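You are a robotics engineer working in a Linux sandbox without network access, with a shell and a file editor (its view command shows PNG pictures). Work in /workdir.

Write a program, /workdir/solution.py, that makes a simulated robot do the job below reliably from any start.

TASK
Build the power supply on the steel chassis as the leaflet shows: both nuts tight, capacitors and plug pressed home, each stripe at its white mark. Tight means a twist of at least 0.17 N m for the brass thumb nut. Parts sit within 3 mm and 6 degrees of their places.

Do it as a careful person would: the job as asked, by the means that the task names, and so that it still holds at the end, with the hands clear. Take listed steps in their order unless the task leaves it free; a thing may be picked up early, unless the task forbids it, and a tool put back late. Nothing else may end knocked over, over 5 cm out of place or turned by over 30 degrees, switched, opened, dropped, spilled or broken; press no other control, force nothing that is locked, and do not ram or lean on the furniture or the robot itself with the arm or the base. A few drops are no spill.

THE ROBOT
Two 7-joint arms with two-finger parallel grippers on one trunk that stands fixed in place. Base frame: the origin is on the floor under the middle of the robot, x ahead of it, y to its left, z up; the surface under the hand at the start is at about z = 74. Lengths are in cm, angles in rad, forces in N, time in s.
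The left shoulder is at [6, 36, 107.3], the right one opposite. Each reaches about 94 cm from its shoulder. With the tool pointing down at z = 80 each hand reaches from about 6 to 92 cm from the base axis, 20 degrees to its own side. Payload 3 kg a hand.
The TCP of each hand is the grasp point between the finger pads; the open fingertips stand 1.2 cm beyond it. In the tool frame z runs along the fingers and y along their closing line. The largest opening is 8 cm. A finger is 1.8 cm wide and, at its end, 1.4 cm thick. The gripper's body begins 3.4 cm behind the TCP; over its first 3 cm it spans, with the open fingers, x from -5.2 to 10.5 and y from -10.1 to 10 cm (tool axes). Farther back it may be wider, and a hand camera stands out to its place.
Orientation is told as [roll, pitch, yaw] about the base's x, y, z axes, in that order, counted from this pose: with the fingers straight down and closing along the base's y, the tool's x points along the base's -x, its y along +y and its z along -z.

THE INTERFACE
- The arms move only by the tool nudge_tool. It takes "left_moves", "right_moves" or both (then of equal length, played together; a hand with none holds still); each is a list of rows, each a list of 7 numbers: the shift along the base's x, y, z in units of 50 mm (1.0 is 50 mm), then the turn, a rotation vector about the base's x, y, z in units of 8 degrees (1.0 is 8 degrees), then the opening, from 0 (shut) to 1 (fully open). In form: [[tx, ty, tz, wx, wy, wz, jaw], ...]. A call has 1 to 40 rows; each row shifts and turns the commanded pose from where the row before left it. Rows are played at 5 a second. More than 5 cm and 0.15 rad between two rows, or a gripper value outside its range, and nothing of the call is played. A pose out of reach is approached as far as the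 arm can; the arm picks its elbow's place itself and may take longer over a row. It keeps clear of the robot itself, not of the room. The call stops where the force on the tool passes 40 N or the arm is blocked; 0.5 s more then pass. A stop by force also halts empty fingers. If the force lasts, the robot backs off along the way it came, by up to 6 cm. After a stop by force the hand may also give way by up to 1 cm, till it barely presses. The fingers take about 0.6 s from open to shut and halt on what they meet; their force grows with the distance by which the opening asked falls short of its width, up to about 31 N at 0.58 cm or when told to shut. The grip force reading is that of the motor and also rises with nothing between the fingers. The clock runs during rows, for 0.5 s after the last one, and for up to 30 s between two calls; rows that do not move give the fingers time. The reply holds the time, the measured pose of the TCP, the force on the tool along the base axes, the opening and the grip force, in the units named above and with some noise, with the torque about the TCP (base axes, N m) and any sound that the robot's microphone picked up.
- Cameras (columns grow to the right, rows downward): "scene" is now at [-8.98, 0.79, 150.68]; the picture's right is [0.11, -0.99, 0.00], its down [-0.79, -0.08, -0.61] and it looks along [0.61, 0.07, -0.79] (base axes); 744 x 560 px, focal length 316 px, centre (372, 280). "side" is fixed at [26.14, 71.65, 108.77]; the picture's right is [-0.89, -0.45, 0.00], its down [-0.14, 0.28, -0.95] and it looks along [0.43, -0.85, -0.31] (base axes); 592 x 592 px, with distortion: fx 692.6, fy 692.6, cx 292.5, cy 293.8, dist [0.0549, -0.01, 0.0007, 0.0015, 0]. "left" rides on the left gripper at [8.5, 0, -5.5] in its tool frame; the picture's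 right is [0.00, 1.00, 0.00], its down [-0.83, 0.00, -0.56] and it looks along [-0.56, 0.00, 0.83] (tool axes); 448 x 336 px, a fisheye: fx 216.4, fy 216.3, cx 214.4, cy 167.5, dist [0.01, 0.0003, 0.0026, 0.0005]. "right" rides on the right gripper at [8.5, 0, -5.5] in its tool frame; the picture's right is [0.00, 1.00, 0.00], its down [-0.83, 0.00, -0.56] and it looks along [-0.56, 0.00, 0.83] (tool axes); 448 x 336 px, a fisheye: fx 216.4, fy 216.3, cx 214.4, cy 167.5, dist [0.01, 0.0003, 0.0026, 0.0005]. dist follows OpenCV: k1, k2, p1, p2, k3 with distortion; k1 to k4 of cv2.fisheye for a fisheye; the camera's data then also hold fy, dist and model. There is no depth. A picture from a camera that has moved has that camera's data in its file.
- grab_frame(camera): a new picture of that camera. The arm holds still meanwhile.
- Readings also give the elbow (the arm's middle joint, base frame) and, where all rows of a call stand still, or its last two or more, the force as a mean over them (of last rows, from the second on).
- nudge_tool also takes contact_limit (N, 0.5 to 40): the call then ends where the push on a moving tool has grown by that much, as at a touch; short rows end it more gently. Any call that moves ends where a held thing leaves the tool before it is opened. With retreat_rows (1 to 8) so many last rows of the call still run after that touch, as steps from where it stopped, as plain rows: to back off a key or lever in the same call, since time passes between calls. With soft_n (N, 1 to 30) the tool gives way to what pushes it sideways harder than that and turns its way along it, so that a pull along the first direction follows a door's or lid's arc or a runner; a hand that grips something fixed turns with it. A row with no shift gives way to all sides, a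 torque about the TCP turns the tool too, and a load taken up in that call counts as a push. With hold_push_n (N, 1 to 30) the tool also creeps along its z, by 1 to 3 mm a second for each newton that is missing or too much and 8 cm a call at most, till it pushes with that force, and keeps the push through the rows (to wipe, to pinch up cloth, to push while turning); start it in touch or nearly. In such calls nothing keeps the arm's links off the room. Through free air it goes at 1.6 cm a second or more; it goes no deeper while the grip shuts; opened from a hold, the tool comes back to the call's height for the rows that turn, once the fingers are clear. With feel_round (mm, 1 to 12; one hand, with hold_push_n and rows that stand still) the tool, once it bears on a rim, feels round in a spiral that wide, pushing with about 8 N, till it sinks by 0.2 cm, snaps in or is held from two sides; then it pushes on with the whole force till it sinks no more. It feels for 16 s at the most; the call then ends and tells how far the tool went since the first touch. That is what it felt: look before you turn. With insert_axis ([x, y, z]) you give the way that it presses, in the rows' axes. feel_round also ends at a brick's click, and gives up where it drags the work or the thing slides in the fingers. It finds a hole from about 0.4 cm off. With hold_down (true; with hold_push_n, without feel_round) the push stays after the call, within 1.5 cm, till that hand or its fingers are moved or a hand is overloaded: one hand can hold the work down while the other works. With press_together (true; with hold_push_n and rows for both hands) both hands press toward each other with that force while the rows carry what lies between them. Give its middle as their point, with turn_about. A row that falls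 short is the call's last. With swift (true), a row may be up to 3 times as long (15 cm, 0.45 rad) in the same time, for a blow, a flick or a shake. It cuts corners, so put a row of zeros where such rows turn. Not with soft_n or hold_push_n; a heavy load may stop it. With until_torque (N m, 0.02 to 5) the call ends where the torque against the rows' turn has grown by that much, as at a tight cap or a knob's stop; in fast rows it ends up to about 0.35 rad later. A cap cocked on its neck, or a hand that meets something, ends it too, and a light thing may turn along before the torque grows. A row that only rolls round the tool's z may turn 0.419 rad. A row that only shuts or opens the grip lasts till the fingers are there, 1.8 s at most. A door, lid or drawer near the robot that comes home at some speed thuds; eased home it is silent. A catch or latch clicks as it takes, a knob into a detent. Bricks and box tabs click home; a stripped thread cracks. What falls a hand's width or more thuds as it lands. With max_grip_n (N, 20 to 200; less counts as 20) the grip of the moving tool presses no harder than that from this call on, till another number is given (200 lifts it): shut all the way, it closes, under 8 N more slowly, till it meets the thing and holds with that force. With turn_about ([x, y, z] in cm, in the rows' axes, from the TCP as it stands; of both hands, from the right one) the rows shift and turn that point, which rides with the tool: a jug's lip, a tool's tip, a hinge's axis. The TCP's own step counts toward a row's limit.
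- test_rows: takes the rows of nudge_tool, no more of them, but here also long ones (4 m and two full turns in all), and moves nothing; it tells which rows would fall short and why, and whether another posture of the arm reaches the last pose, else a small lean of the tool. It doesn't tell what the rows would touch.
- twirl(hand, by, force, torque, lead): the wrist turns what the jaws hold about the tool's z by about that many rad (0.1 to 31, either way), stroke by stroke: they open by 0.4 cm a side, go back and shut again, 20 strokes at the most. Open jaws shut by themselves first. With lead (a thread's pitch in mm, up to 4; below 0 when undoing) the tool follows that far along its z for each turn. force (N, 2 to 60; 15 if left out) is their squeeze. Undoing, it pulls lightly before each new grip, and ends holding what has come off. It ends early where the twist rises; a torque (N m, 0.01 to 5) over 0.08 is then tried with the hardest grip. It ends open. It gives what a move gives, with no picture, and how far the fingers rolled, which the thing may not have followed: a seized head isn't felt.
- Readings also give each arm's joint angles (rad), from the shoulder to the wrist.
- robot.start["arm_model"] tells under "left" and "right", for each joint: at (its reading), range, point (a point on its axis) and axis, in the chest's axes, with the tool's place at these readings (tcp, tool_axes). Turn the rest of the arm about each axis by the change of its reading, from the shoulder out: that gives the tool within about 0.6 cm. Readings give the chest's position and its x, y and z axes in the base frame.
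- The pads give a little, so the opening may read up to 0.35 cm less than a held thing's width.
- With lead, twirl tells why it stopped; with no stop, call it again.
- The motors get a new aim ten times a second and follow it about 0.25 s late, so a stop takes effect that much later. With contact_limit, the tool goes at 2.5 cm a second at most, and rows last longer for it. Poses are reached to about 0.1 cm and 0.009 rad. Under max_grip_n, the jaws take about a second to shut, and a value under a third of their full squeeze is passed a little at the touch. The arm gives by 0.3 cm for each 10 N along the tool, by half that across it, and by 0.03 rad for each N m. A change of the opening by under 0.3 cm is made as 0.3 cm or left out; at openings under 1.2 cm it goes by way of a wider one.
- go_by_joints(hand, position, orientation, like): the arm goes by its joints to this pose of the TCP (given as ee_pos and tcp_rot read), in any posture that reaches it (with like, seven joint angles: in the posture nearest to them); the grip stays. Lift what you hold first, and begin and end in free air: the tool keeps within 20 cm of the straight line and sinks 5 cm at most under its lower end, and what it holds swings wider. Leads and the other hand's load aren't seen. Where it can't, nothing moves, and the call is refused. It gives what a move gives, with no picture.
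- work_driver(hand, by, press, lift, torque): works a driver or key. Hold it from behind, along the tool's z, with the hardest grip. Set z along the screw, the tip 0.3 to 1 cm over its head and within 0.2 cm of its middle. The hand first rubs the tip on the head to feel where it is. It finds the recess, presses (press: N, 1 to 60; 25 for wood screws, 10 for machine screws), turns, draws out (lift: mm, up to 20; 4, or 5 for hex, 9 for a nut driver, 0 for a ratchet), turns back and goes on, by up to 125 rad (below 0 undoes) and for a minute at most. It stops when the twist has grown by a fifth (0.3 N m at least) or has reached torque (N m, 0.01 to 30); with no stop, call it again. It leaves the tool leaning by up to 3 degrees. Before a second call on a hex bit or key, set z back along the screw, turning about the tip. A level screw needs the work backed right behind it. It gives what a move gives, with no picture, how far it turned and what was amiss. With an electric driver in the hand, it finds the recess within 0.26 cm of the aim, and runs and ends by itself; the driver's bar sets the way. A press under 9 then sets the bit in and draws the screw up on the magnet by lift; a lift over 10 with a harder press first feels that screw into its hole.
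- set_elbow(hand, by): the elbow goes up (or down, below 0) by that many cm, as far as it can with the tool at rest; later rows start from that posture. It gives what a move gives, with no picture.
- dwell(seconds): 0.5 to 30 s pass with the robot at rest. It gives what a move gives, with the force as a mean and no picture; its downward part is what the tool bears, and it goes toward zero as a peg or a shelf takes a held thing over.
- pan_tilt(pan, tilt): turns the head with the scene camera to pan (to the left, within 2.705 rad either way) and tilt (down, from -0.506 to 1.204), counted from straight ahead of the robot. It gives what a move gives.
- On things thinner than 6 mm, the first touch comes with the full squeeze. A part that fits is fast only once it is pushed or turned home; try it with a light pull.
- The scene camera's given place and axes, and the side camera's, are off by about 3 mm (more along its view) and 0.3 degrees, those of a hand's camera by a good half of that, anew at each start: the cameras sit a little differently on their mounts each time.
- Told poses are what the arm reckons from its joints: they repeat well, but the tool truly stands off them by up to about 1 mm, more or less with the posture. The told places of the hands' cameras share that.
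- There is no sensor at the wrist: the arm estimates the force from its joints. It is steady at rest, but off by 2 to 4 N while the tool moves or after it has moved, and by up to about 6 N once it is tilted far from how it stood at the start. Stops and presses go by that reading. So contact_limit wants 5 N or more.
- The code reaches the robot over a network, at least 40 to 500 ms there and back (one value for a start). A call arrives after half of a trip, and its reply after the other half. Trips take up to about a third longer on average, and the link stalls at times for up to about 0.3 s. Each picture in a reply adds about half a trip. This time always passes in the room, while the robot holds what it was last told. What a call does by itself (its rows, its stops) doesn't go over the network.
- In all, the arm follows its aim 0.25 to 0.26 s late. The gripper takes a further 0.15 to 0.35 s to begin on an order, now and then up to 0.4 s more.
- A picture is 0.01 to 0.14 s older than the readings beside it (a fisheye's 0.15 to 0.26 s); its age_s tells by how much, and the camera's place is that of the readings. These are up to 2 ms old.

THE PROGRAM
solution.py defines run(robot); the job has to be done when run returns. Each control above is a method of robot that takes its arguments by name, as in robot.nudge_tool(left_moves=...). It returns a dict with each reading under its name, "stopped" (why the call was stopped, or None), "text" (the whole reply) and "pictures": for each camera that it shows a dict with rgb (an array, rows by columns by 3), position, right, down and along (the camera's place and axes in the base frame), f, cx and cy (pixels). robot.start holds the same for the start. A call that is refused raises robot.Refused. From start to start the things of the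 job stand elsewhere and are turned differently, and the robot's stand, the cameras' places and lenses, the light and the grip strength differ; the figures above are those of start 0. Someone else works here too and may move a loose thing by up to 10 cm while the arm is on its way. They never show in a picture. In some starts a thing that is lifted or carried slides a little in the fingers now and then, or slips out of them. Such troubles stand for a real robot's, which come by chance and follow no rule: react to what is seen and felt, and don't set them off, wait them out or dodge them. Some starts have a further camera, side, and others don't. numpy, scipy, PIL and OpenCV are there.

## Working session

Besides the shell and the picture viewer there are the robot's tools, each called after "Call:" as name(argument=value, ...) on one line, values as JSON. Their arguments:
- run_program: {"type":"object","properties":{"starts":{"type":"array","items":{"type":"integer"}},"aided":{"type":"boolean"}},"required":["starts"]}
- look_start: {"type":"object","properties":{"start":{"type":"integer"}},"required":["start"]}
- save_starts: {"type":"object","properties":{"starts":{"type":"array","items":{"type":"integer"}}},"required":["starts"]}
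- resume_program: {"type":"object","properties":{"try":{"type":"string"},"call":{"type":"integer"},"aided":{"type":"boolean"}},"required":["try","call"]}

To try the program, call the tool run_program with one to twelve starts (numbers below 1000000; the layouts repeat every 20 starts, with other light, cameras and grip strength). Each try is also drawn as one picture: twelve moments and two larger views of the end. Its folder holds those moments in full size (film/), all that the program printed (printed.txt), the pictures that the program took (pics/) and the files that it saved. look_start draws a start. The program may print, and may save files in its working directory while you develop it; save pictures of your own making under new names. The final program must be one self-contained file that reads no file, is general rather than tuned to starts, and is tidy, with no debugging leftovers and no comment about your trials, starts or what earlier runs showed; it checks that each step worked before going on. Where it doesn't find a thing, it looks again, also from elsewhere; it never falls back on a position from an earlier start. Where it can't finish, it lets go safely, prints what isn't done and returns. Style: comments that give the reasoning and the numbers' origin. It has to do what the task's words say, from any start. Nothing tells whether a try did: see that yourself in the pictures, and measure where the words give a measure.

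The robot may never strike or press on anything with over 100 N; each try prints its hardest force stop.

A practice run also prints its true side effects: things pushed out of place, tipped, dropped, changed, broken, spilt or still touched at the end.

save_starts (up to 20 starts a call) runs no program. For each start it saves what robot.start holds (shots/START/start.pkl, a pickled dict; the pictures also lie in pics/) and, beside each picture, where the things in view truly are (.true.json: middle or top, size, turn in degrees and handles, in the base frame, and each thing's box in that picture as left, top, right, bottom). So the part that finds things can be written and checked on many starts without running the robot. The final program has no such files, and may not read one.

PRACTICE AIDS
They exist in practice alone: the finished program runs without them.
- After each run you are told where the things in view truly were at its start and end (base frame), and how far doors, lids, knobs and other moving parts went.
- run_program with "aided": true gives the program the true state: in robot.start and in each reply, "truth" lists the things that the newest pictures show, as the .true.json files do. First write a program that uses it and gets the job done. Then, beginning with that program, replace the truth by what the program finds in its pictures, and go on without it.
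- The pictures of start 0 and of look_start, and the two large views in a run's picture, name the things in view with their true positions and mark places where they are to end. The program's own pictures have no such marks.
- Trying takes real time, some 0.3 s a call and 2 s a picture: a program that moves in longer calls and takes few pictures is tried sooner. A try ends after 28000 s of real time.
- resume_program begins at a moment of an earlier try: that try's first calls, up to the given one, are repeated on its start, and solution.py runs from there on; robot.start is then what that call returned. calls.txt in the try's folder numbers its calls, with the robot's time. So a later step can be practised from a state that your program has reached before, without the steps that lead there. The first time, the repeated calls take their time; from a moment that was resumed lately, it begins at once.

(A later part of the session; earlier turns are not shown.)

```bash
cd /workdir; cat src/30_vision.py
```

```text
# ---------------------------------------------------------------------------- pictures

def cast(solids, pose, camera, rays):
    """Which face each ray (3 x n, camera axes) meets, 0 for none, and at what distance."""
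    seen_from = (inv(pose) @ camera).astype(np.float32)
    eye, rays = seen_from[:3, 3], seen_from[:3, :3] @ rays
    rays[rays == 0] = 1e-9
    face = np.zeros(rays.shape[1], np.int16)
    depth = np.full(rays.shape[1], 1e4, np.float32)
    paints = list(dict.fromkeys(solid.paint for solid in solids))
    for solid in solids:
        middle, half = (solid.low + solid.high) / 2 - eye, (solid.high - solid.low) / 2
        tangent = middle @ middle - half @ half     # only rays through its bounding ball count
        some = np.flatnonzero(middle @ rays > (np.sqrt(tangent) if tangent > 0 else -1e4))
        way = rays[:, some]
        centre, reach = middle[:, None] / way, np.abs(half[:, None] / way)
        enter, leave = centre - reach, centre + reach
        if solid.round:
            flat = way[0] ** 2 + way[1] ** 2
            nearest = (middle[0] * way[0] + middle[1] * way[1]) / flat
            chord = half[0] ** 2 * flat - (middle[0] * way[1] - middle[1] * way[0]) ** 2
            chord = np.sign(chord) * np.sqrt(np.abs(chord)) / flat
            enter[:2], leave[:2] = nearest - chord, nearest + chord
        first = enter.max(0)
        hit = (first > 0) & (first < leave.min(0)) & (first < depth[some])
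        side = enter[:, hit].argmax(0) if solid.faceted else 0
        face[some[hit]] = 1 + 3 * paints.index(solid.paint) + side
        depth[some[hit]] = first[hit]
    return face, depth


class Lens(namedtuple("Lens", "fx fy cx cy dist width height")):
    """A hand camera's fisheye, after OpenCV's model."""

    def stretch(self, angle):
        return 1 + sum(k * angle ** (2 * i + 2) for i, k in enumerate(self.dist))

    def rays(self, u, v):
        x, y = (np.ravel(u) - self.cx) / self.fx, (np.ravel(v) - self.cy) / self.fy
        angle = radius = np.hypot(x, y) + 1e-9
        for _ in range(3):
            angle = radius / self.stretch(angle)
        side = np.sin(angle) / radius
        return np.array([x * side, y * side, np.cos(angle)], np.float32)

    def pixels(self, points):
        x, y, z = np.moveaxis(points, -1, 0)
        radius = np.hypot(x, y) + 1e-9
        angle = np.arctan2(radius, z)
        scale = angle * self.stretch(angle) / radius
        return np.stack([self.cx + self.fx * scale * x, self.cy + self.fy * scale * y], -1)

    @lru_cache(maxsize=4)
    def all_rays(self):
        return self.rays(*np.meshgrid(np.arange(self.width), np.arange(self.height)))


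def told_camera(picture):
    pose = shift(*picture["position"])
    axes = np.array([picture["right"], picture["down"], picture["along"]]).T
    pose[:3, :3] = Rotation.from_matrix(axes).as_matrix()
    return pose


def blurred(image, sigma):
    return cv2.GaussianBlur(image, (0, 0), sigma)


def spread_out(image, radius):
    """The greatest value within so many pixels."""
    ball = cv2.getStructuringElement(cv2.MORPH_ELLIPSE, (2 * round(radius) + 1,) * 2)
    return cv2.dilate(image.astype(np.float32), ball)


# Red and blue over green, after a white balance on the fingers, as measured on the kit; and the
# same for its glossy parts where the lamp's glare washes them out.
TINTS = {"grey": (1.0, 1.0), "mat": (0.84, 1.03), "green": (0.57, 0.71), "blue": (0.8, 1.5),
         "orange": (1.94, 0.43), "brass": (1.25, 0.47), "wood": (1.32, 0.66)}
GLARED = {"green": (0.84, 0.81), "blue": (0.95, 1.35), "orange": (1.65, 0.66), "brass": (1.06, 0.56)}


class View:
    """A hand camera's picture and its pose. clear tells which pixels are to be looked at; scenery,
    by numbers below 0, which faces of known things they show; alike, where those have the colour
    of the thing looked for; covered, where they hide it."""

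    def __init__(self, picture, side, tool, mount, opening):
        self.rgb = picture["rgb"].astype(np.float32)
        height, width = self.rgb.shape[:2]
        self.lens = Lens(picture["f"], picture["fy"], picture["cx"], picture["cy"],
                         tuple(picture["dist"]), width, height)
        self.side, self.tool, self.camera = side, tool, tool @ mount
        # The lens's circle ends about 60 degrees off its axis.
        self.clear = self.lens.all_rays()[2].reshape(height, width) > np.cos(57 * DEG)
        self.scenery = np.zeros((height, width), np.int16)
        self.alike, self.covered = np.zeros((2, height, width), bool)
        self.hand = palm_solids() + finger_solids(opening)
        self.hide(self.hand, tool)
        self.colours = self.sort_colours(self.outline(finger_solids(opening), tool))
        self.edges = self.find_edges()

    def find_edges(self):
        """Each pixel's edge, as a vector at twice its angle: the same in any light, on any background."""
        across, down = slopes(blurred(self.rgb, 1.0))
        doubled = np.dstack([dot(across, across) - dot(down, down), 2 * dot(across, down)])
        size = norm(doubled, axis=-1)
        return doubled / (blurred(size, 2) + 4 * np.median(size[self.clear]))[..., None]

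    def sort_colours(self, fingers):
        """A mask for each colour's name, and the log of the brightness over the picture's median."""
        smooth = np.log(blurred(self.rgb, 0.8) + 3)
        smooth -= np.median(smooth[fingers], 0)
        red, light, blue = np.moveaxis(smooth - np.median(smooth[self.clear][:, 1]), -1, 0)
        misses = [np.hypot(red - light - np.log(r), blue - light - np.log(b))
                  for r, b in (*TINTS.values(), *GLARED.values())]
        nearest, nearest_of_all = np.argmin(misses[:len(TINTS)], 0), np.argmin(misses, 0)
        masks = {name: nearest == i for i, name in enumerate(TINTS)}
        for i, name in enumerate(GLARED, len(TINTS)):
            masks[name] |= nearest_of_all == i
        # Rubber has about 0.45 of the median brightness; under 0.3 a faint tint is only grain.
        masks["dark"] = masks["grey"] & (light < np.log(0.66)) | masks["mat"] & (light < np.log(0.3))
        masks["grey"] &= ~masks["dark"]
        return {"light": light, **masks}

    def faces_and_depth(self, solids, pose):
        return [image.reshape(self.clear.shape) for image in cast(solids, pose, self.camera, self.lens.all_rays())]

    def outline(self, solids, pose):
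        return self.faces_and_depth(solids, pose)[0] > 0

    def hide(self, solids, pose):
        self.clear = self.clear & (spread_out(self.outline(solids, pose), 2) == 0)

    def within(self, mask):
        """A copy of this view that shows only these pixels."""
        part = copy(self)
        part.clear = self.clear & mask
        return part

    def pixels(self, points):
        return self.lens.pixels(apply(inv(self.camera), points))

    def on_level(self, u, v, z):
        """Where the rays of these pixels cross the height z."""
        rays = (self.camera[:3, :3] @ self.lens.rays(u, v)).T
        reach = (z - self.camera[2, 3]) / np.minimum(rays[:, 2], -1e-3)
        return self.camera[:3, 3] + reach[:, None] * rays


def slopes(image):
    return [cv2.Sobel(image, cv2.CV_32F, dx, 1 - dx, ksize=1, scale=0.5) for dx in (1, 0)]


def dot(a, b):
    return np.einsum("...c,...c->...", a, b)


class Patch:
    """The part of a view around one thing, shrunk by a whole factor, to compare drawings with."""

    # Four rays a pixel, each in a row and a column of its own: edges move in quarter pixels.
    SAMPLES = np.array([[-1, -3], [3, -1], [1, 3], [-3, 1]]) / 8

    def __init__(self, view, solids, pose, shrink):
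        self.view, self.shrink = view, shrink
        frame = list(product(*np.linspace(*bounds(solids), 4).T))
        frame = view.pixels(apply(pose, frame))
        size = view.lens.width, view.lens.height
        left, top = np.clip(frame.min(0) - 9 * shrink, 0, size).astype(int)
        right, bottom = np.clip(frame.max(0) + 9 * shrink, 0, size).astype(int)
        self.size = rows, columns = (bottom - top) // shrink, (right - left) // shrink
        self.usable = min(self.size) > 12
        if not self.usable:
            return
        cut = np.s_[top:top + rows * shrink, left:left + columns * shrink]
        rgb, clear = (cv2.resize(image[cut].astype(np.float32), (columns, rows),
                                 interpolation=cv2.INTER_AREA) for image in (view.rgb, view.clear))
        self.rgb = blurred(rgb, 0.7)
        self.clear = (blurred(clear, 0.7) > 0.95).astype(np.float32)
        self.blur = np.hypot(0.7, 0.7 / shrink)     # ours, and about the lens's own
        u, v = np.meshgrid(left + (np.arange(columns) + 0.5) * shrink - 0.5,
                           top + (np.arange(rows) + 0.5) * shrink - 0.5)
        self.rays = np.hstack([view.lens.rays(u + du * shrink, v + dv * shrink)
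                               for du, dv in self.SAMPLES])
        self.scenery = view.scenery[v.astype(int), u.astype(int)]

    def shares(self, solids, pose):
        """How much of each pixel each face takes, and the distance of the nearest surface."""
        face, depth = cast(solids, pose, self.view.camera, self.rays)
        face = face.reshape(4, *self.size)
        face = np.where(face > 0, face, self.scenery)
        shares = {k: blurred((face == k).sum(0, dtype=np.uint8) * np.float32(0.25), self.blur)
                  for k in np.unique(face)}
        depth = depth.reshape(4, *self.size).min(0)
        return shares, np.where(depth < 1e3, depth, cv2.erode(depth, np.ones((7, 7), np.uint8)))

    def colours(self, shares):
        """Each face's colour as this picture has it: one by least squares, then its shading."""
        table = np.array([share.ravel() for share in shares.values()])
        seen = table * self.clear.ravel()
        rgb = self.rgb.reshape(-1, 3)
        mean = rgb.mean(0)
        steady = 0.2 * np.eye(len(table), dtype=np.float32)
        plain = mean + np.linalg.solve(seen @ table.T + steady, seen @ (rgb - mean))
        rest = (rgb - table.T @ plain).reshape(self.rgb.shape)
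        colours = {}
        for (k, share), colour in zip(shares.items(), plain):
            pure = np.square(np.square(share)) * self.clear
            if pure.sum() > 12:
                weight = cv2.blur(pure, (11, 11))[..., None] + 0.02
                colour = colour + cv2.blur(rest * pure[..., None], (11, 11)) / weight
            colours[k] = colour
        return colours

    def drawing(self, shares):
        """The faces in their colours, and those slopes of that which would move with the thing."""
        thing, scenery = np.zeros((2, *self.rgb.shape), np.float32)
        uncovered = np.full(self.size, 1e-4, np.float32)
        for k, colour in self.colours(shares).items():
            if k > 0:
                thing += shares[k][..., None] * colour
            else:
                scenery += shares[k][..., None] * colour
                uncovered += shares[k]
        behind = scenery / uncovered[..., None]
        return thing + scenery, [own + rim[..., None] * behind for own, rim in zip(slopes(thing), slopes(uncovered))]

    def equations(self, solids, pose, pivot):
        """Normal equations for the shift, and the turn about pivot, that fit the drawing better."""
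        shares, depth = self.shares(solids, pose)
        drawing, (across, down) = self.drawing(shares)
        miss = self.rgb - drawing
        edge = dot(across, across) + dot(down, down)
        # Faint and strong edges count alike, down to the grain of about 3 grey levels a pixel;
        # an edge that misses by over half a pixel counts less. The factor 4 makes ten pixels
        # of outline one reading that is good to 0.3 pixels.
        weight = self.clear / 4 / (blurred(edge, 1.5) + 9 + 4 * blurred(dot(miss, miss), 1.5))
        use = (depth < 1e3) & (edge > 2) & (weight > 0)
        rays = self.rays.reshape(3, 4, *self.size)[:, 0, use].T
        points = rays * depth[use][:, None].astype(float)
        lens, axes = self.view.lens, self.view.camera[:3, :3]
        here = lens.pixels(points)
        flow = np.stack([lens.pixels(points + 0.01 * axis) - here for axis in axes], -1)
        flow /= 0.01 * self.shrink
        lever = apply(self.view.camera, points) - pivot
        flow = np.concatenate([flow, np.cross(lever[:, None], flow)], -1)
        change = -(across[use][..., None] * flow[:, :1] + down[use][..., None] * flow[:, 1:])
        # What another colour of a face would explain as well says nothing about the pose.
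        table = np.array([share[use] for share in shares.values()])
        normal = (table * weight[use]) @ table.T
        normal += np.diag([(share * share * weight)[~use].sum() + 1e-4 for share in shares.values()])
        taken = np.linalg.solve(normal, (table * weight[use]) @ change.reshape(-1, 18))
        weighted = (change - (table.T @ taken).reshape(-1, 3, 6)) * weight[use][:, None, None]
        weighted = weighted.reshape(-1, 6)
        return weighted.T @ change.reshape(-1, 6), weighted.T @ miss[use].ravel()

    def agreement(self, solids, pose):
        """How many edge pixels the drawing explains, and how many there are on and by the thing."""
        shares, depth = self.shares(solids, pose)
        real = slopes(self.rgb)
        edge = sum(dot(s, s) for s in real)
        miss = sum(dot(a - b, a - b) for a, b in zip(real, slopes(self.drawing(shares)[0])))
        grain = 5 * np.quantile(edge, 0.2)      # a fifth of any patch is plain
        edge, miss = np.maximum(edge - grain, 0), np.maximum(miss - grain, 0)
        weight = self.clear * (depth < 1e3) / (blurred(np.maximum(edge, miss), 1.5) + 40)
        return np.array([((edge - miss) * weight).sum(), (edge * weight).sum()]) * self.shrink


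Fit = namedtuple("Fit", "pose gain share information")


def fit(solids, guess, views, spread, frame=None, shrinks=(2, 1), rounds=6):
    """Move a drawing of the solids from the guess until it lies on the pictures.

    spread says how far the guess may be off along and about the axes of frame (by default the
    base's axes at the thing's origin). Gives the pose, how many of the edges it explains, their
    share of all, and the inverse covariance of the six steps.
    """
    frame = shift(*guess[:3, 3]) if frame is None else frame
    prior = np.diag(1 / np.maximum(spread, 1e-5) ** 2)
    steps, pose, information, patches = np.zeros(6), guess, np.zeros((6, 6)), []
    for shrink in shrinks:
        patches = [p for p in (Patch(view, solids, pose, shrink) for view in views) if p.usable]
        for _ in range(rounds if patches else 0):
            axes = np.zeros((6, 6))
            axes[:3, :3] = frame[:3, :3]
            axes[3:, 3:] = frame[:3, :3] @ np.c_[turn(0, *steps[4:])[:3, :2], [0, 0, 1]]
            parts = [p.equations(solids, pose, apply(frame, steps[:3])) for p in patches]
            information = axes.T @ sum(part[0] for part in parts) @ axes
            pull = axes.T @ sum(part[1] for part in parts) - prior @ steps
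            # The fitted shading takes up part of a miss, so the plain step falls short.
            step = 1.2 * np.linalg.solve(information + prior, pull)
            steps += step
            pose = frame @ shift(*steps[:3]) @ turn(*steps[3:]) @ inv(frame) @ guess
            if step @ information @ step < 0.1:
                break
    gain, edges = sum((p.agreement(solids, pose) for p in patches), np.array([0.0, 10.0]))
    return Fit(pose, gain, gain / edges, information)


def track_slide(solids, held, before, after):
    """How a part has slid between the pads from one view to another, by where its edges went.

    held is its pose in the tool's axes in the first view. Gives the slide in those axes, and
    the share of its edges that is found again with that slide and without any.
    """
    own, hand = (before.faces_and_depth(shape, pose)[1]
                 for shape, pose in ((solids, before.tool @ held), (before.hand, before.tool)))
    own = np.where(own < 1e3, own, -spread_out(-own, 2))
    shown = (own < -spread_out(-hand, 2)) & (spread_out(before.covered | after.covered, 2) == 0)
    old, new = before.edges * shown[..., None], after.edges
    v, u = np.unravel_index(np.argsort(norm(old, axis=-1), None)[-900::2], own.shape)
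    mount = inv(before.tool) @ before.camera
    points = apply(mount, before.lens.rays(u, v).T * np.minimum(own[v, u], 20)[:, None])
    middle = points.mean(0)

    def poses(slides):
        """Slides are along x, along z, and a tip about the closing line."""
        pose = np.tile(np.eye(4), (len(slides), 1, 1))
        pose[:, :3, :3] = Rotation.from_rotvec(np.outer(slides[:, 2], Y)).as_matrix()
        pose[:, [0, 2], 3] = slides[:, :2]
        return shift(*middle) @ pose @ shift(*-middle)

    def found_again(slides, field):
        seen = (inv(mount) @ poses(slides)).astype(np.float32)
        seen = points.astype(np.float32) @ seen[:, :3, :3].transpose(0, 2, 1) + seen[:, None, :3, 3]
        there = cv2.remap(field, before.lens.pixels(seen).astype(np.float32), None, cv2.INTER_LINEAR)
        return np.tensordot(there, old[v, u]) / np.square(old[v, u]).sum()

    # From a grid of about two pixels, the best twenty are refined by ever smaller steps. Of
    # slides that look alike from the camera, the one straight down is the likeliest.
    step = np.array([0.12, 0.12, 0.08])
    slides = step * list(product(range(-12, 13), range(-10, 18), range(-6, 7)))
    down_x, _, down_z = after.tool[2, :3]
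    for blur in 1.5, 1, 0.5, 0.1:
        oddness = 0.15 * (abs(slides @ [down_z, -down_x, 0]) + abs(slides[:, 2]))
        best = slides[np.argsort(oddness - found_again(slides, blurred(new, blur)))[:20]]
        step = step / 2
        slides = best[:, None] + step * list(product(range(-2, 3), repeat=3))
        slides = np.unique(slides.reshape(-1, 3).round(5), axis=0)
    return poses(best)[0], *found_again(np.array([best[0], np.zeros(3)]), new)
```

```bash
cd /workdir; cat src/40_arm.py src/50_finding.py
```

```text
# ---------------------------------------------------------------------------- the arms

EMPTY = 0.1     # jaws that are shut on nothing read less than this
TABLE = 74.0    # about; each hand measures it in its own reckoning when its camera is calibrated
WRIST = 0, 0, -25, 1    # in the tool's axes


def attitude(yaw, lean=0.0, roll=0.0):
    """The tool turned about the vertical and leaning about its closing line."""
    return turn(z=yaw) @ turn(x=roll) @ turn(y=lean) @ DOWN


def yaw_of(tool):
    return heading(tool, 1) - np.pi / 2


class Chain:
    """An arm's joints, to foresee how it will stand at a pose."""

    def __init__(self, start, side):
        model = start["arm_model"][side]
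        chest = raised(shift(*start["chest position"]), -TABLE)
        chest[:3, :3] = np.transpose(start["chest axes"])
        self.rest, self.limits = np.array(model["at"]), np.array(model["range"])
        self.points = apply(chest, model["point"])
        self.axes = model["axis"] @ chest[:3, :3].T
        tool = shift(*model["tcp"])
        tool[:3, :3] = Rotation.from_matrix(np.transpose(model["tool_axes"])).as_matrix()
        self.tool = chest @ tool
        self.joints = self.rest

    def forward(self, joints):
        """The tool's pose, and a point on each joint with its axis."""
        turns = Rotation.from_rotvec(self.axes * (joints - self.rest)[:, None]).as_matrix()
        moved, points, axes = np.eye(4), [], []
        for point, axis, rotation in zip(self.points, self.axes, turns):
            points.append(apply(moved, point))
            axes.append(moved[:3, :3] @ axis)
            moved[:3, :3] = moved[:3, :3] @ rotation
            moved[:3, 3] = points[-1] - moved[:3, :3] @ point
        return moved @ self.tool, np.array(points), np.array(axes)

    def follow(self, joints, poses):
        """The joints after passing through the poses with the least motion, or None."""
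        scale = np.array([0.03] * 3 + [1] * 3)      # a radian counts as much as a link's length
        for pose in [*poses, *poses[-1:] * 4]:
            tool, points, axes = self.forward(joints)
            miss = scale * difference(pose, tool)
            effect = scale * np.hstack([np.cross(axes, tool[:3, 3] - points), axes])
            joints = joints + effect @ np.linalg.solve(effect.T @ effect + 1e-3 * np.eye(6), miss)
        return joints if norm(miss) < 0.01 else None

    def slack(self, joints):
        """The yaw that would bring the last joint to the middle of its range."""
        return (self.limits[6].mean() - joints[6]) * np.sign(self.axes[6, 2])

    def middle_yaw(self, pose):
        """The tool's yaw at this place that has the last joint in the middle of its range."""
        def bearing(tool):
            x, y, _ = tool[:3, 3] - self.points[0]
            return np.arctan2(y, x)
        return wrap(yaw_of(self.tool)) + bearing(pose) - bearing(self.tool) + self.slack(self.rest)

    def coordinates(self, pose):
        """Place, yaw, lean and roll. The yaw is counted so that it never passes the wrist's stops;
        half a turn off the middle, it counts to the side to which the wrist is wound now."""
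        yaw, roll, lean = Rotation.from_matrix((pose @ DOWN)[:3, :3]).as_euler("ZXY")
        middle = self.middle_yaw(pose) - 0.15 * self.slack(self.joints)
        return np.r_[pose[:3, 3], middle + wrap(yaw - middle), lean, roll]

    def line(self, start, end, stride, swing=0.13):
        """Poses from start to end, at most stride cm and swing rad apart. The way bows out where
        the wrist would pass within 32 cm of the shoulder; from 24 cm the elbow folds no farther."""
        start, end = self.coordinates(start), self.coordinates(end)
        count = max(norm((end - start)[:3]) / stride, norm((end - start)[3:]) / swing, 1)
        while True:
            poses = np.array([placed(attitude(*step[3:]), step[:3])
                              for step in np.linspace(start, end, int(np.ceil(count)) + 1)])
            wrists = (poses @ WRIST)[:, :2] - self.points[0, :2]
            reach = norm(wrists, axis=1)
            poses[:, :2, 3] += wrists * np.maximum(min(32, reach[0], reach[-1]) / reach - 1, 0)[:, None]
            excess = norm(np.diff(poses[:, :3, 3], axis=0), axis=1).max() / stride
            if excess < 1.01:
                return list(poses[1:])
            count *= excess


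class Setback(Exception):
    """A step went wrong in a way that a new look and another try may mend."""


class OutOfReach(Setback):
    """A setback that another posture of the arm may mend."""

    def __init__(self):
        super().__init__("the arm fell short")


class Mishap(Setback):
    """A setback by which things near the hand may have been moved."""


class Hand:
    """One arm with its gripper and camera."""

    ROW_UNITS = np.array([5] * 3 + [8 * DEG] * 3)

    def __init__(self, robot, side):
        self.robot, self.side, self.table = robot, side, TABLE
        self.chain = Chain(robot.start, side)
        # Its load; that part's pose in the tool's axes; a view, and that pose, as it was gripped.
        self.part = self.held = self.as_gripped = None
        self.read(robot.start)
        self.jaw = FULL_OPENING
        self.mount = inv(raised(self.pose, TABLE)) @ told_camera(robot.start["pictures"][side])
        self.parked = False

    def read(self, reply):
        position, angles, self.force, self.moment, self.chain.joints = (
            np.array(reply[f"{self.side}_{name}"])
            for name in ("ee_pos", "tcp_rot", "wrist_force", "moment", "joint angles"))
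        self.pose = raised(shift(*position), -self.table) @ turn(*angles) @ DOWN
        self.opening = reply[f"{self.side}_width"]
        self.reply = reply
        if self.part:
            self.part.pose = self.pose @ self.held
        return reply["stopped"] or ""

    def play(self, poses, **options):
        """Pass through the poses, a row for each. Tells whether it stopped early."""
        for first in range(0, len(poses), 40):
            way = [self.pose, *poses[first:first + 40]]
            rows = [[*(difference(b, a) / self.ROW_UNITS).round(5).tolist(), self.jaw / FULL_OPENING]
                    for a, b in zip(way, way[1:])]
            stopped = self.read(self.robot.nudge_tool(**{f"{self.side}_moves": rows}, **options))
            if self.part and (self.opening < EMPTY or "left the tool" in stopped):
                raise Mishap(f"the {self.part.kind.name} slipped out")
            if stopped or not self.is_at(way[-1], 2):
                return bool(stopped)
        return False

    def move(self, *targets, stride=3.0, **options):
        """Go straight from target to target; a last row stands still, so that the arm is at rest."""
        poses = [self.pose]
        for target in targets:
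            poses += self.chain.line(poses[-1], target, stride)
        return self.play(poses[1:] + poses[-1:], **options)

    def stand(self, rows=2, **options):
        return self.play([self.pose] * rows, **options)

    def set_jaws(self, opening):
        self.jaw = min(float(opening), FULL_OPENING)
        self.stand(3)

    def rest(self, seconds):
        self.read(self.robot.dwell(seconds=seconds))

    def look(self):
        """A picture is up to 0.26 s older than the readings, so the arm has to rest first."""
        self.rest(0.5)
        picture = self.robot.grab_frame(camera=self.side)["pictures"][self.side]
        return View(picture, self.side, self.pose, self.mount, self.opening)

    def is_at(self, target, within=0.5):
        miss = difference(target, self.pose)
        return norm(miss[:3]) < within and norm(miss[3:]) < 0.06

    def approach(self, target):
        """A slow move near things, which has to arrive; it would stop at a touch."""
        touched = all(self.move(target, stride=0.45, contact_limit=10) for _ in range(2))
        if not self.is_at(target):
            raise Mishap("the hand met something") if touched else OutOfReach()

    def settle(self, target, within=0.035):
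        """The joints stick and leave the tool up to 1 mm off: shift it sideways till it is there."""
        for _ in range(5):
            miss = difference(target, self.pose)[:2]
            if norm(miss) < within:
                break
            self.play([shift(*0.85 * miss, 0) @ self.pose])

    def lower(self, height, stride=0.15, limit=6):
        """Straight down till a touch. The force reading drifts on the way, so a stop counts only
        if a second one comes at the same place. Gives how far above the height it ends."""
        stopped = False
        for _ in range(3):
            start = self.pose
            drop = start[2, 3] - height
            steps = np.linspace(0, -drop, int(abs(drop) / stride) + 2)[1:]
            if stopped:     # it may bear on something already
                steps = np.r_[np.arange(-0.06, max(-drop, -0.31), -0.06), steps[steps < -0.35], -drop]
            stopped = self.play([raised(start, step) for step in steps], contact_limit=limit)
            if not stopped or start[2, 3] - self.pose[2, 3] < 0.1 or self.pose[2, 3] < height + 0.1:
                break
        return self.pose[2, 3] - height

    def feel(self, width, push):
        """Press down and feel round, in a spiral so many mm wide, for the way in."""
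        self.stand(5, hold_push_n=push, feel_round=width, insert_axis=[0, 0, -1])

    def twirl(self, angle):
        """Run a nut down its M5 thread, whose pitch is 0.8 mm. Tells whether it came to a stop."""
        stopped = self.read(self.robot.twirl(hand=self.side, by=angle, torque=0.25, lead=0.8))
        self.jaw = self.opening
        return bool(stopped)

    def wring(self):
        """Turn a nut on with the full grip, up to 0.3 N m, near which the pads slip. Gives the twist.

        The joints' friction adds about 0.1 N m to the reading, so that is first read with open
        jaws; and a reading scatters by 0.05 N m, so three in a row are averaged.
        """
        def twist():
            self.play([self.pose @ turn(z=angle) for angle in (0.025, 0.05)])
            return self.moment[2]

        self.move(self.pose @ turn(z=-1.1))
        idle = np.mean([twist() for _ in range(7)][2:])
        self.set_jaws(0)
        twists = []
        while len(twists) < 6 or len(twists) < 13 and np.mean(twists[-3:]) < 0.3:
            twists.append(twist() - idle)
        trace("wring", idle, np.array(twists))
        return np.convolve(twists, np.ones(3) / 3, "valid").max()

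    def raise_elbow(self):
        """Turns of the tool let the arm's plane tip to the side, where reach and clearance are
        unknown. Tells whether that had to be mended."""
        tipped = abs(np.sin(self.chain.joints[1:3]).prod()) > 0.22
        if tipped:
            self.read(self.robot.set_elbow(hand=self.side, by=30))
        return tipped

    def unwind(self, pose):
        """Go by the joints to a pose with the tool down, into the posture that the plans foresee."""
        like = self.chain.follow(self.chain.rest, self.chain.line(self.chain.tool, pose, 5))
        self.read(self.robot.go_by_joints(
            hand=self.side, position=raised(pose, self.table)[:3, 3].tolist(), orientation=[0, 0, 0],
            like=(self.chain.rest if like is None else like).tolist()))


# ---------------------------------------------------------------------------- finding things
# Maps of the bench have a row for each x and a column for each y within the arms' reach.

CELL = 0.25
MAP_CORNER = np.array([15.0, -60.0])
MAP = MAP_CORNER + CELL * np.moveaxis(np.indices((340, 480)), 0, -1)


def cells(points):
    index = np.rint((points[..., :2] - MAP_CORNER) / CELL).astype(int)
    return tuple(np.clip(index[..., i], 0, MAP.shape[i] - 1) for i in (0, 1))


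def stamp(heights, solids, pose, corner=MAP_CORNER):
    """Raise a map to each solid's top wherever that solid covers it."""
    for solid in solids:
        points = apply(pose, corners(solid))
        outline = cv2.convexHull(np.rint((points[:, :2] - corner)[:, ::-1] / CELL * 16).astype(np.int32))
        covered = cv2.fillConvexPoly(np.zeros(heights.shape, np.uint8), outline, 1, shift=4) > 0
        heights[covered] = np.maximum(heights[covered], points[:, 2].max())
    return heights


def biggest_patch(mask):
    """The rectangle round the largest connected part of a mask."""
    outlines = cv2.findContours(mask.astype(np.uint8), cv2.RETR_EXTERNAL, cv2.CHAIN_APPROX_SIMPLE)[0]
    patch = np.zeros(mask.shape, np.uint8)
    if outlines:
        rectangle = cv2.boxPoints(cv2.minAreaRect(max(outlines, key=cv2.contourArea)))
        cv2.fillConvexPoly(patch, np.rint(rectangle).astype(np.int32), 1)
    return patch > 0


def from_above(views, colour, z):
    """A map of how much of the colour the views show at the height z; near views count most."""
    total, weights = np.zeros((2, *MAP.shape[:2]), np.float32)
    coarse = cv2.resize(MAP, None, fx=0.25, fy=0.25, interpolation=cv2.INTER_AREA)
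    coarse = np.dstack([coarse, np.full(coarse.shape[:2], z)])
    for view in views:
        nearness = (30 / np.maximum(norm(coarse - view.camera[:3, 3], axis=-1), 30)) ** 4
        table = np.dstack([view.pixels(coarse), nearness]).astype(np.float32)
        u, v, nearness = cv2.split(cv2.resize(table, None, fx=4, fy=4))
        shown, clear = (cv2.remap(image.astype(np.float32), u, v, cv2.INTER_LINEAR)
                        for image in (view.colours[colour], view.clear))
        total += shown * clear * nearness
        weights += clear * nearness
    return total / (weights + 0.01)


def shown_share(view, kind, pose):
    """How much of the thing lies in the clear part of the view."""
    pixels = view.pixels(apply(pose, list(product(*np.linspace(*bounds(kind.marked), 4).T))))
    return cv2.remap(view.clear.astype(np.float32), pixels[None].astype(np.float32), None, 0).mean()


def best_views(views, kind, pose, count=3):
    """The views that show most pixels of the thing."""
    def size(view):
        return shown_share(view, kind, pose) / norm(view.camera[:3, 3] - apply(pose, kind.middle))
    return [view for view in sorted(views, key=size)[-count:] if shown_share(view, kind, pose) > 0.4]


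def overlap(kind, pose, views):
    """How well the kind's colour fills its outline, and only that (0 to 1); and a better place."""
    low, high = bounds(kind.marked)
    frame = apply(pose, list(product(*np.linspace(low - 0.5, high + 0.5, 3).T)))
    level = apply(pose, kind.middle)[2]
    both, either, pull = 0, 1, np.zeros(3)
    for view in views:
        pixels, last = view.pixels(frame), (view.lens.width - 1, view.lens.height - 1)
        window = np.rint(np.linspace(*np.clip([pixels.min(0), pixels.max(0)], 0, last), 40))
        u, v = np.meshgrid(*window.astype(int).T)
        face = cast(kind.solids, pose, view.camera, view.lens.rays(u, v))[0].reshape(u.shape)
        drawn = np.isin(face, kind.marked_faces) & view.clear[v, u]
        beside = (spread_out(drawn, 4) > 0) & ~view.alike[v, u]
        seen = view.colours[kind.colour][v, u] & view.clear[v, u] & (beside | (face > 0))
        both, either = both + (drawn & seen).sum(), either + (drawn | seen).sum()
        if seen.any() and drawn.any():
            ends = [view.on_level(u[mask], v[mask], level).mean(0) for mask in (drawn, seen)]
            pull += (ends[1] - ends[0]) * (drawn | seen).sum()
    return both / either, shift(*pull / either) @ pose


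def rim_shown(pose, views):
    """The share of the steel disc's rim along which the views show an edge. That has to tell it,
    for the chassis and the table have its colour."""
    radius, _, top = STEEL_DISC.solids[0].high
    rim = radius * np.exp(1j * np.arange(48) * FULL_TURN / 48)
    rim, shown = apply(pose, np.c_[rim.real, rim.imag, np.full(48, top)]), []
    for view in views:
        pixels = view.pixels(rim).astype(np.float32)
        edges, clear = (cv2.remap(image.astype(np.float32), pixels[None], None, cv2.INTER_LINEAR)[0]
                        for image in (view.edges, view.clear))
        across = np.angle(np.gradient(pixels @ [1, 1j])) + np.pi / 2
        shown += list((edges @ [1, 1j] * np.exp(-2j * across)).real[clear > 0.5] > 0.3)
    return sum(shown) / (len(shown) + 1)


def rim_map(views, z):
    """A map of how well the edges at the height z form the steel disc's rim round each place."""
    across, down = slopes(from_above(views, "light", z))
    edges = (across + 1j * down) ** 2
    edges *= (spread_out(from_above(views, "grey", z), 2) > 0.5) / (blurred(abs(edges), 1.5) + 1e-4)
    offsets = CELL * (np.arange(-12, 13) + 1j * np.arange(-12, 13)[:, None])
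    ring = np.exp(-np.square((abs(offsets) - STEEL_DISC.solids[0].high[0]) / CELL))
    ring = ring / ring.sum() * np.exp(2j * np.angle(offsets))
    return cv2.filter2D(edges.real, -1, ring.real) + cv2.filter2D(edges.imag, -1, ring.imag)


Sighting = namedtuple("Sighting", "score kind pose overlap share")


def scored(kind, guess, views, spread, frame, **options):
    """Fit the kind near the guess, and score it by colour and edges: 1 is as usual."""
    found = fit(kind.solids, guess, views, spread, frame, **options)
    filled = rim_shown(found.pose, views) if kind is STEEL_DISC else overlap(kind, found.pose, views)[0]
    return Sighting(filled * found.share / kind.usual_match, kind, found.pose, filled, found.share)


def best_of(sightings):
    return max(filter(None, sightings), key=lambda seen: seen.score, default=None)


def distinct(sightings):
    """The sightings less those that repeat an earlier one."""
    def same(a, b):
        return apart(a.pose, b.pose) < 0.7 and a.pose[2, :3] @ b.pose[2, :3] > 0.9
    return [seen for n, seen in enumerate(sightings) if not any(same(seen, other) for other in sightings[:n])]


def can_roll(kind, pose):
    return kind is CAPACITOR and 1 < tilt(pose) < 2


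def sighting(kind, guess, views, rise, tip=0.0, **options):
    """The kind near the guess, whose height is known to within rise, and its tilt to within tip."""
    swing = 0.3 if kind.period or 0.1 < tilt(guess) < 3 else 0
    frame = placed(turn(z=heading(guess, 2)), apply(guess, kind.middle))
    roll = max(0.3 * can_roll(kind, guess), tip)
    return scored(kind, guess, views, [0.5, 0.5, rise, roll, tip, swing], frame, **options)


def leaning(seen, views):
    """A fallen thing may lean on another; that is believed only if it fits clearly better."""
    kind, views = seen.kind, best_views(views, seen.kind, seen.pose)
    middle = shift(*apply(seen.pose, kind.middle))
    best = best_of(sighting(kind, middle @ turn(*tip) @ inv(middle) @ seen.pose, views, 1, 0.4, shrinks=(2,), rounds=10)
                   for tip in ((0, 0), (0.5, 0), (-0.5, 0), (0, 0.5), (0, -0.5)))
    best = sighting(kind, best.pose, views, 1, 0.4, shrinks=(1,))
    tipped = np.arccos(np.clip(best.pose[2, :3] @ seen.pose[2, :3], -1, 1))
    if tipped < 0.1:
        best = sighting(kind, placed(seen.pose, best.pose[:3, 3]), views, 1)
    return best if best.score > 1.1 * seen.score else seen


def fit_print(kind, guess, view, rise=0.05, tip=0.0):
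    """The chassis or the block by its flat marks, which are sharper than any of its edges. In case
    it has moved too far for them, they are also tried where its colour and outline put it."""
    moved = guess
    for _ in range(3):
        moved = overlap(kind, moved, [view])[1]
    moved = fit(kind.marked, moved, [view], [0.5, 0.5, 0, 0, 0, 0.1], shrinks=(4, 2)).pose
    face, *marks = board_print() if kind is CHASSIS else block_print()

    def best_fit(poses):
        return max((fit(marks, pose, [view.within(view.outline([face], pose))],
                        [0.3, 0.3, rise, tip, tip, 0.02], rounds=10) for pose in poses),
                   key=lambda found: found.share)

    found = best_fit([guess, moved])
    if found.share < 0.6:       # the marks draw the fit in from only about 0.25 cm
        found = best_fit([shift(x, y, 0) @ pose for pose in (guess, moved)
                          for x, y in product((-0.35, 0, 0.35), repeat=2)])
    return found


def identify(kind, guesses, views, rise=0.15):
    """The best sighting among guesses whose place is rough and whose heading is unknown."""
    views = best_views(views, kind, guesses[0])
    size = norm(np.subtract(*bounds(kind.solids)))
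    ranked = []
    for guess in guesses:
        period = FULL_TURN if 0.1 < tilt(guess) < 3 else kind.period
        middle = shift(*apply(guess, kind.middle))
        # The outline of a long thing has already told its heading, but for a half turn.
        for yaw in np.arange(0, max(period - 0.01, 0.01), np.pi if size > 12 else np.pi / 8):
            pose = overlap(kind, middle @ turn(z=yaw) @ inv(middle) @ guess, views)[1]
            ranked.append(overlap(kind, pose, views))
    ranked.sort(key=lambda entry: -entry[0])
    distance = min((norm(view.camera[:3, 3] - guesses[0][:3, 3]) for view in views), default=30)
    shrink = int(np.clip(7 * size / distance, 1, 4))    # which leaves it about 30 pixels long
    rough = partial(sighting, kind, views=views, rise=rise, shrinks=(shrink,), rounds=5)
    best = best_of(rough(pose) for filled, pose in ranked[:16] if filled > max(0.3, 0.85 * ranked[0][0]))
    if best and best.overlap > 0.5 and can_roll(kind, best.pose):
        middle = shift(*kind.middle)
        best = best_of(rough(best.pose @ middle @ turn(x=end, z=roll) @ inv(middle))
                       for end in (0, np.pi) for roll in np.arange(12) * np.pi / 6)
    return best and sighting(kind, best.pose, views, rise, shrinks=(shrink, (shrink + 1) // 2))


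def likely_places(kind, rests, views, allowed, count):
    """Where the kind's colour has its outline, seen from above: lists of guesses, one a rest."""
    reach = int(norm(np.subtract(*bounds(kind.marked))) / 2 / CELL) + 6
    layers = []
    for rest in rests:
        x, y, z = apply(rest, kind.middle)
        shown = from_above(views, kind.colour, z)
        period = np.pi if kind.period or tilt(rest) > 0.1 else 0.01
        poses = [turn(z=yaw) @ shift(-x, -y, 0) @ rest for yaw in np.arange(0, period, 2 / (reach - 6))]
        scores = []
        for pose in poses:
            outline = stamp(np.zeros((2 * reach + 1,) * 2), kind.marked, pose, -reach * CELL) > 0
            inside, beside = (cv2.filter2D(shown, -1, kernel.astype(np.float32))
                              for kernel in (outline, spread_out(outline, min(4, reach // 4)) - outline))
            scores.append(inside / (outline.sum() + beside))
        if kind is STEEL_DISC:
            scores = np.sqrt(np.maximum(scores * rim_map(views, z), 0))
        layers.append((poses, np.max(scores, 0), np.argmax(scores, 0)))
    best = np.max([score for _, score, _ in layers], 0).astype(np.float32)
    best *= allowed & (best == spread_out(best, 2 / CELL))
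    for _ in range(count):
        cell = np.unravel_index(best.argmax(), best.shape)
        if best[cell] < 0.2:
            return
        yield [shift(*MAP[cell], 0) @ poses[which[cell]] for poses, _, which in layers]
        best[norm(MAP - MAP[cell], axis=-1) < 2] = 0


LEAFLET_HALF_WIDTH, LEAFLET_SLOPE = 21.0, 26.5 / 19.3


def find_leaflet(views, allowed):
    """The middle of the leaflet's foot, a step up in brightness as long as the sheet is wide."""
    light, grey = (from_above(views, colour, 0.1) for colour in ("light", "grey"))
    step = np.clip((np.roll(light, -1, 0) - np.roll(light, 1, 0)) / 0.6, 0, 1) * np.roll(grey, -3, 0)
    step *= allowed
    reach = int(LEAFLET_HALF_WIDTH / CELL)
    best, foot = 0.2, None
    for yaw in np.arange(-20, 20.1, 0.5) * DEG:
        x, y, _ = apply(turn(z=yaw), np.outer(np.arange(-reach, reach + 1), [0, 1, 0])).T + reach
        line = np.zeros((2 * reach + 1,) * 2, np.float32)
        line[np.rint(x).astype(int), np.rint(y).astype(int)] = 1
        score = cv2.filter2D(step, -1, line / line.sum(), borderType=cv2.BORDER_CONSTANT)
        if score.max() > best:
            best = score.max()
            foot = shift(*MAP[np.unravel_index(score.argmax(), score.shape)], 0) @ turn(z=yaw)
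    return foot
```

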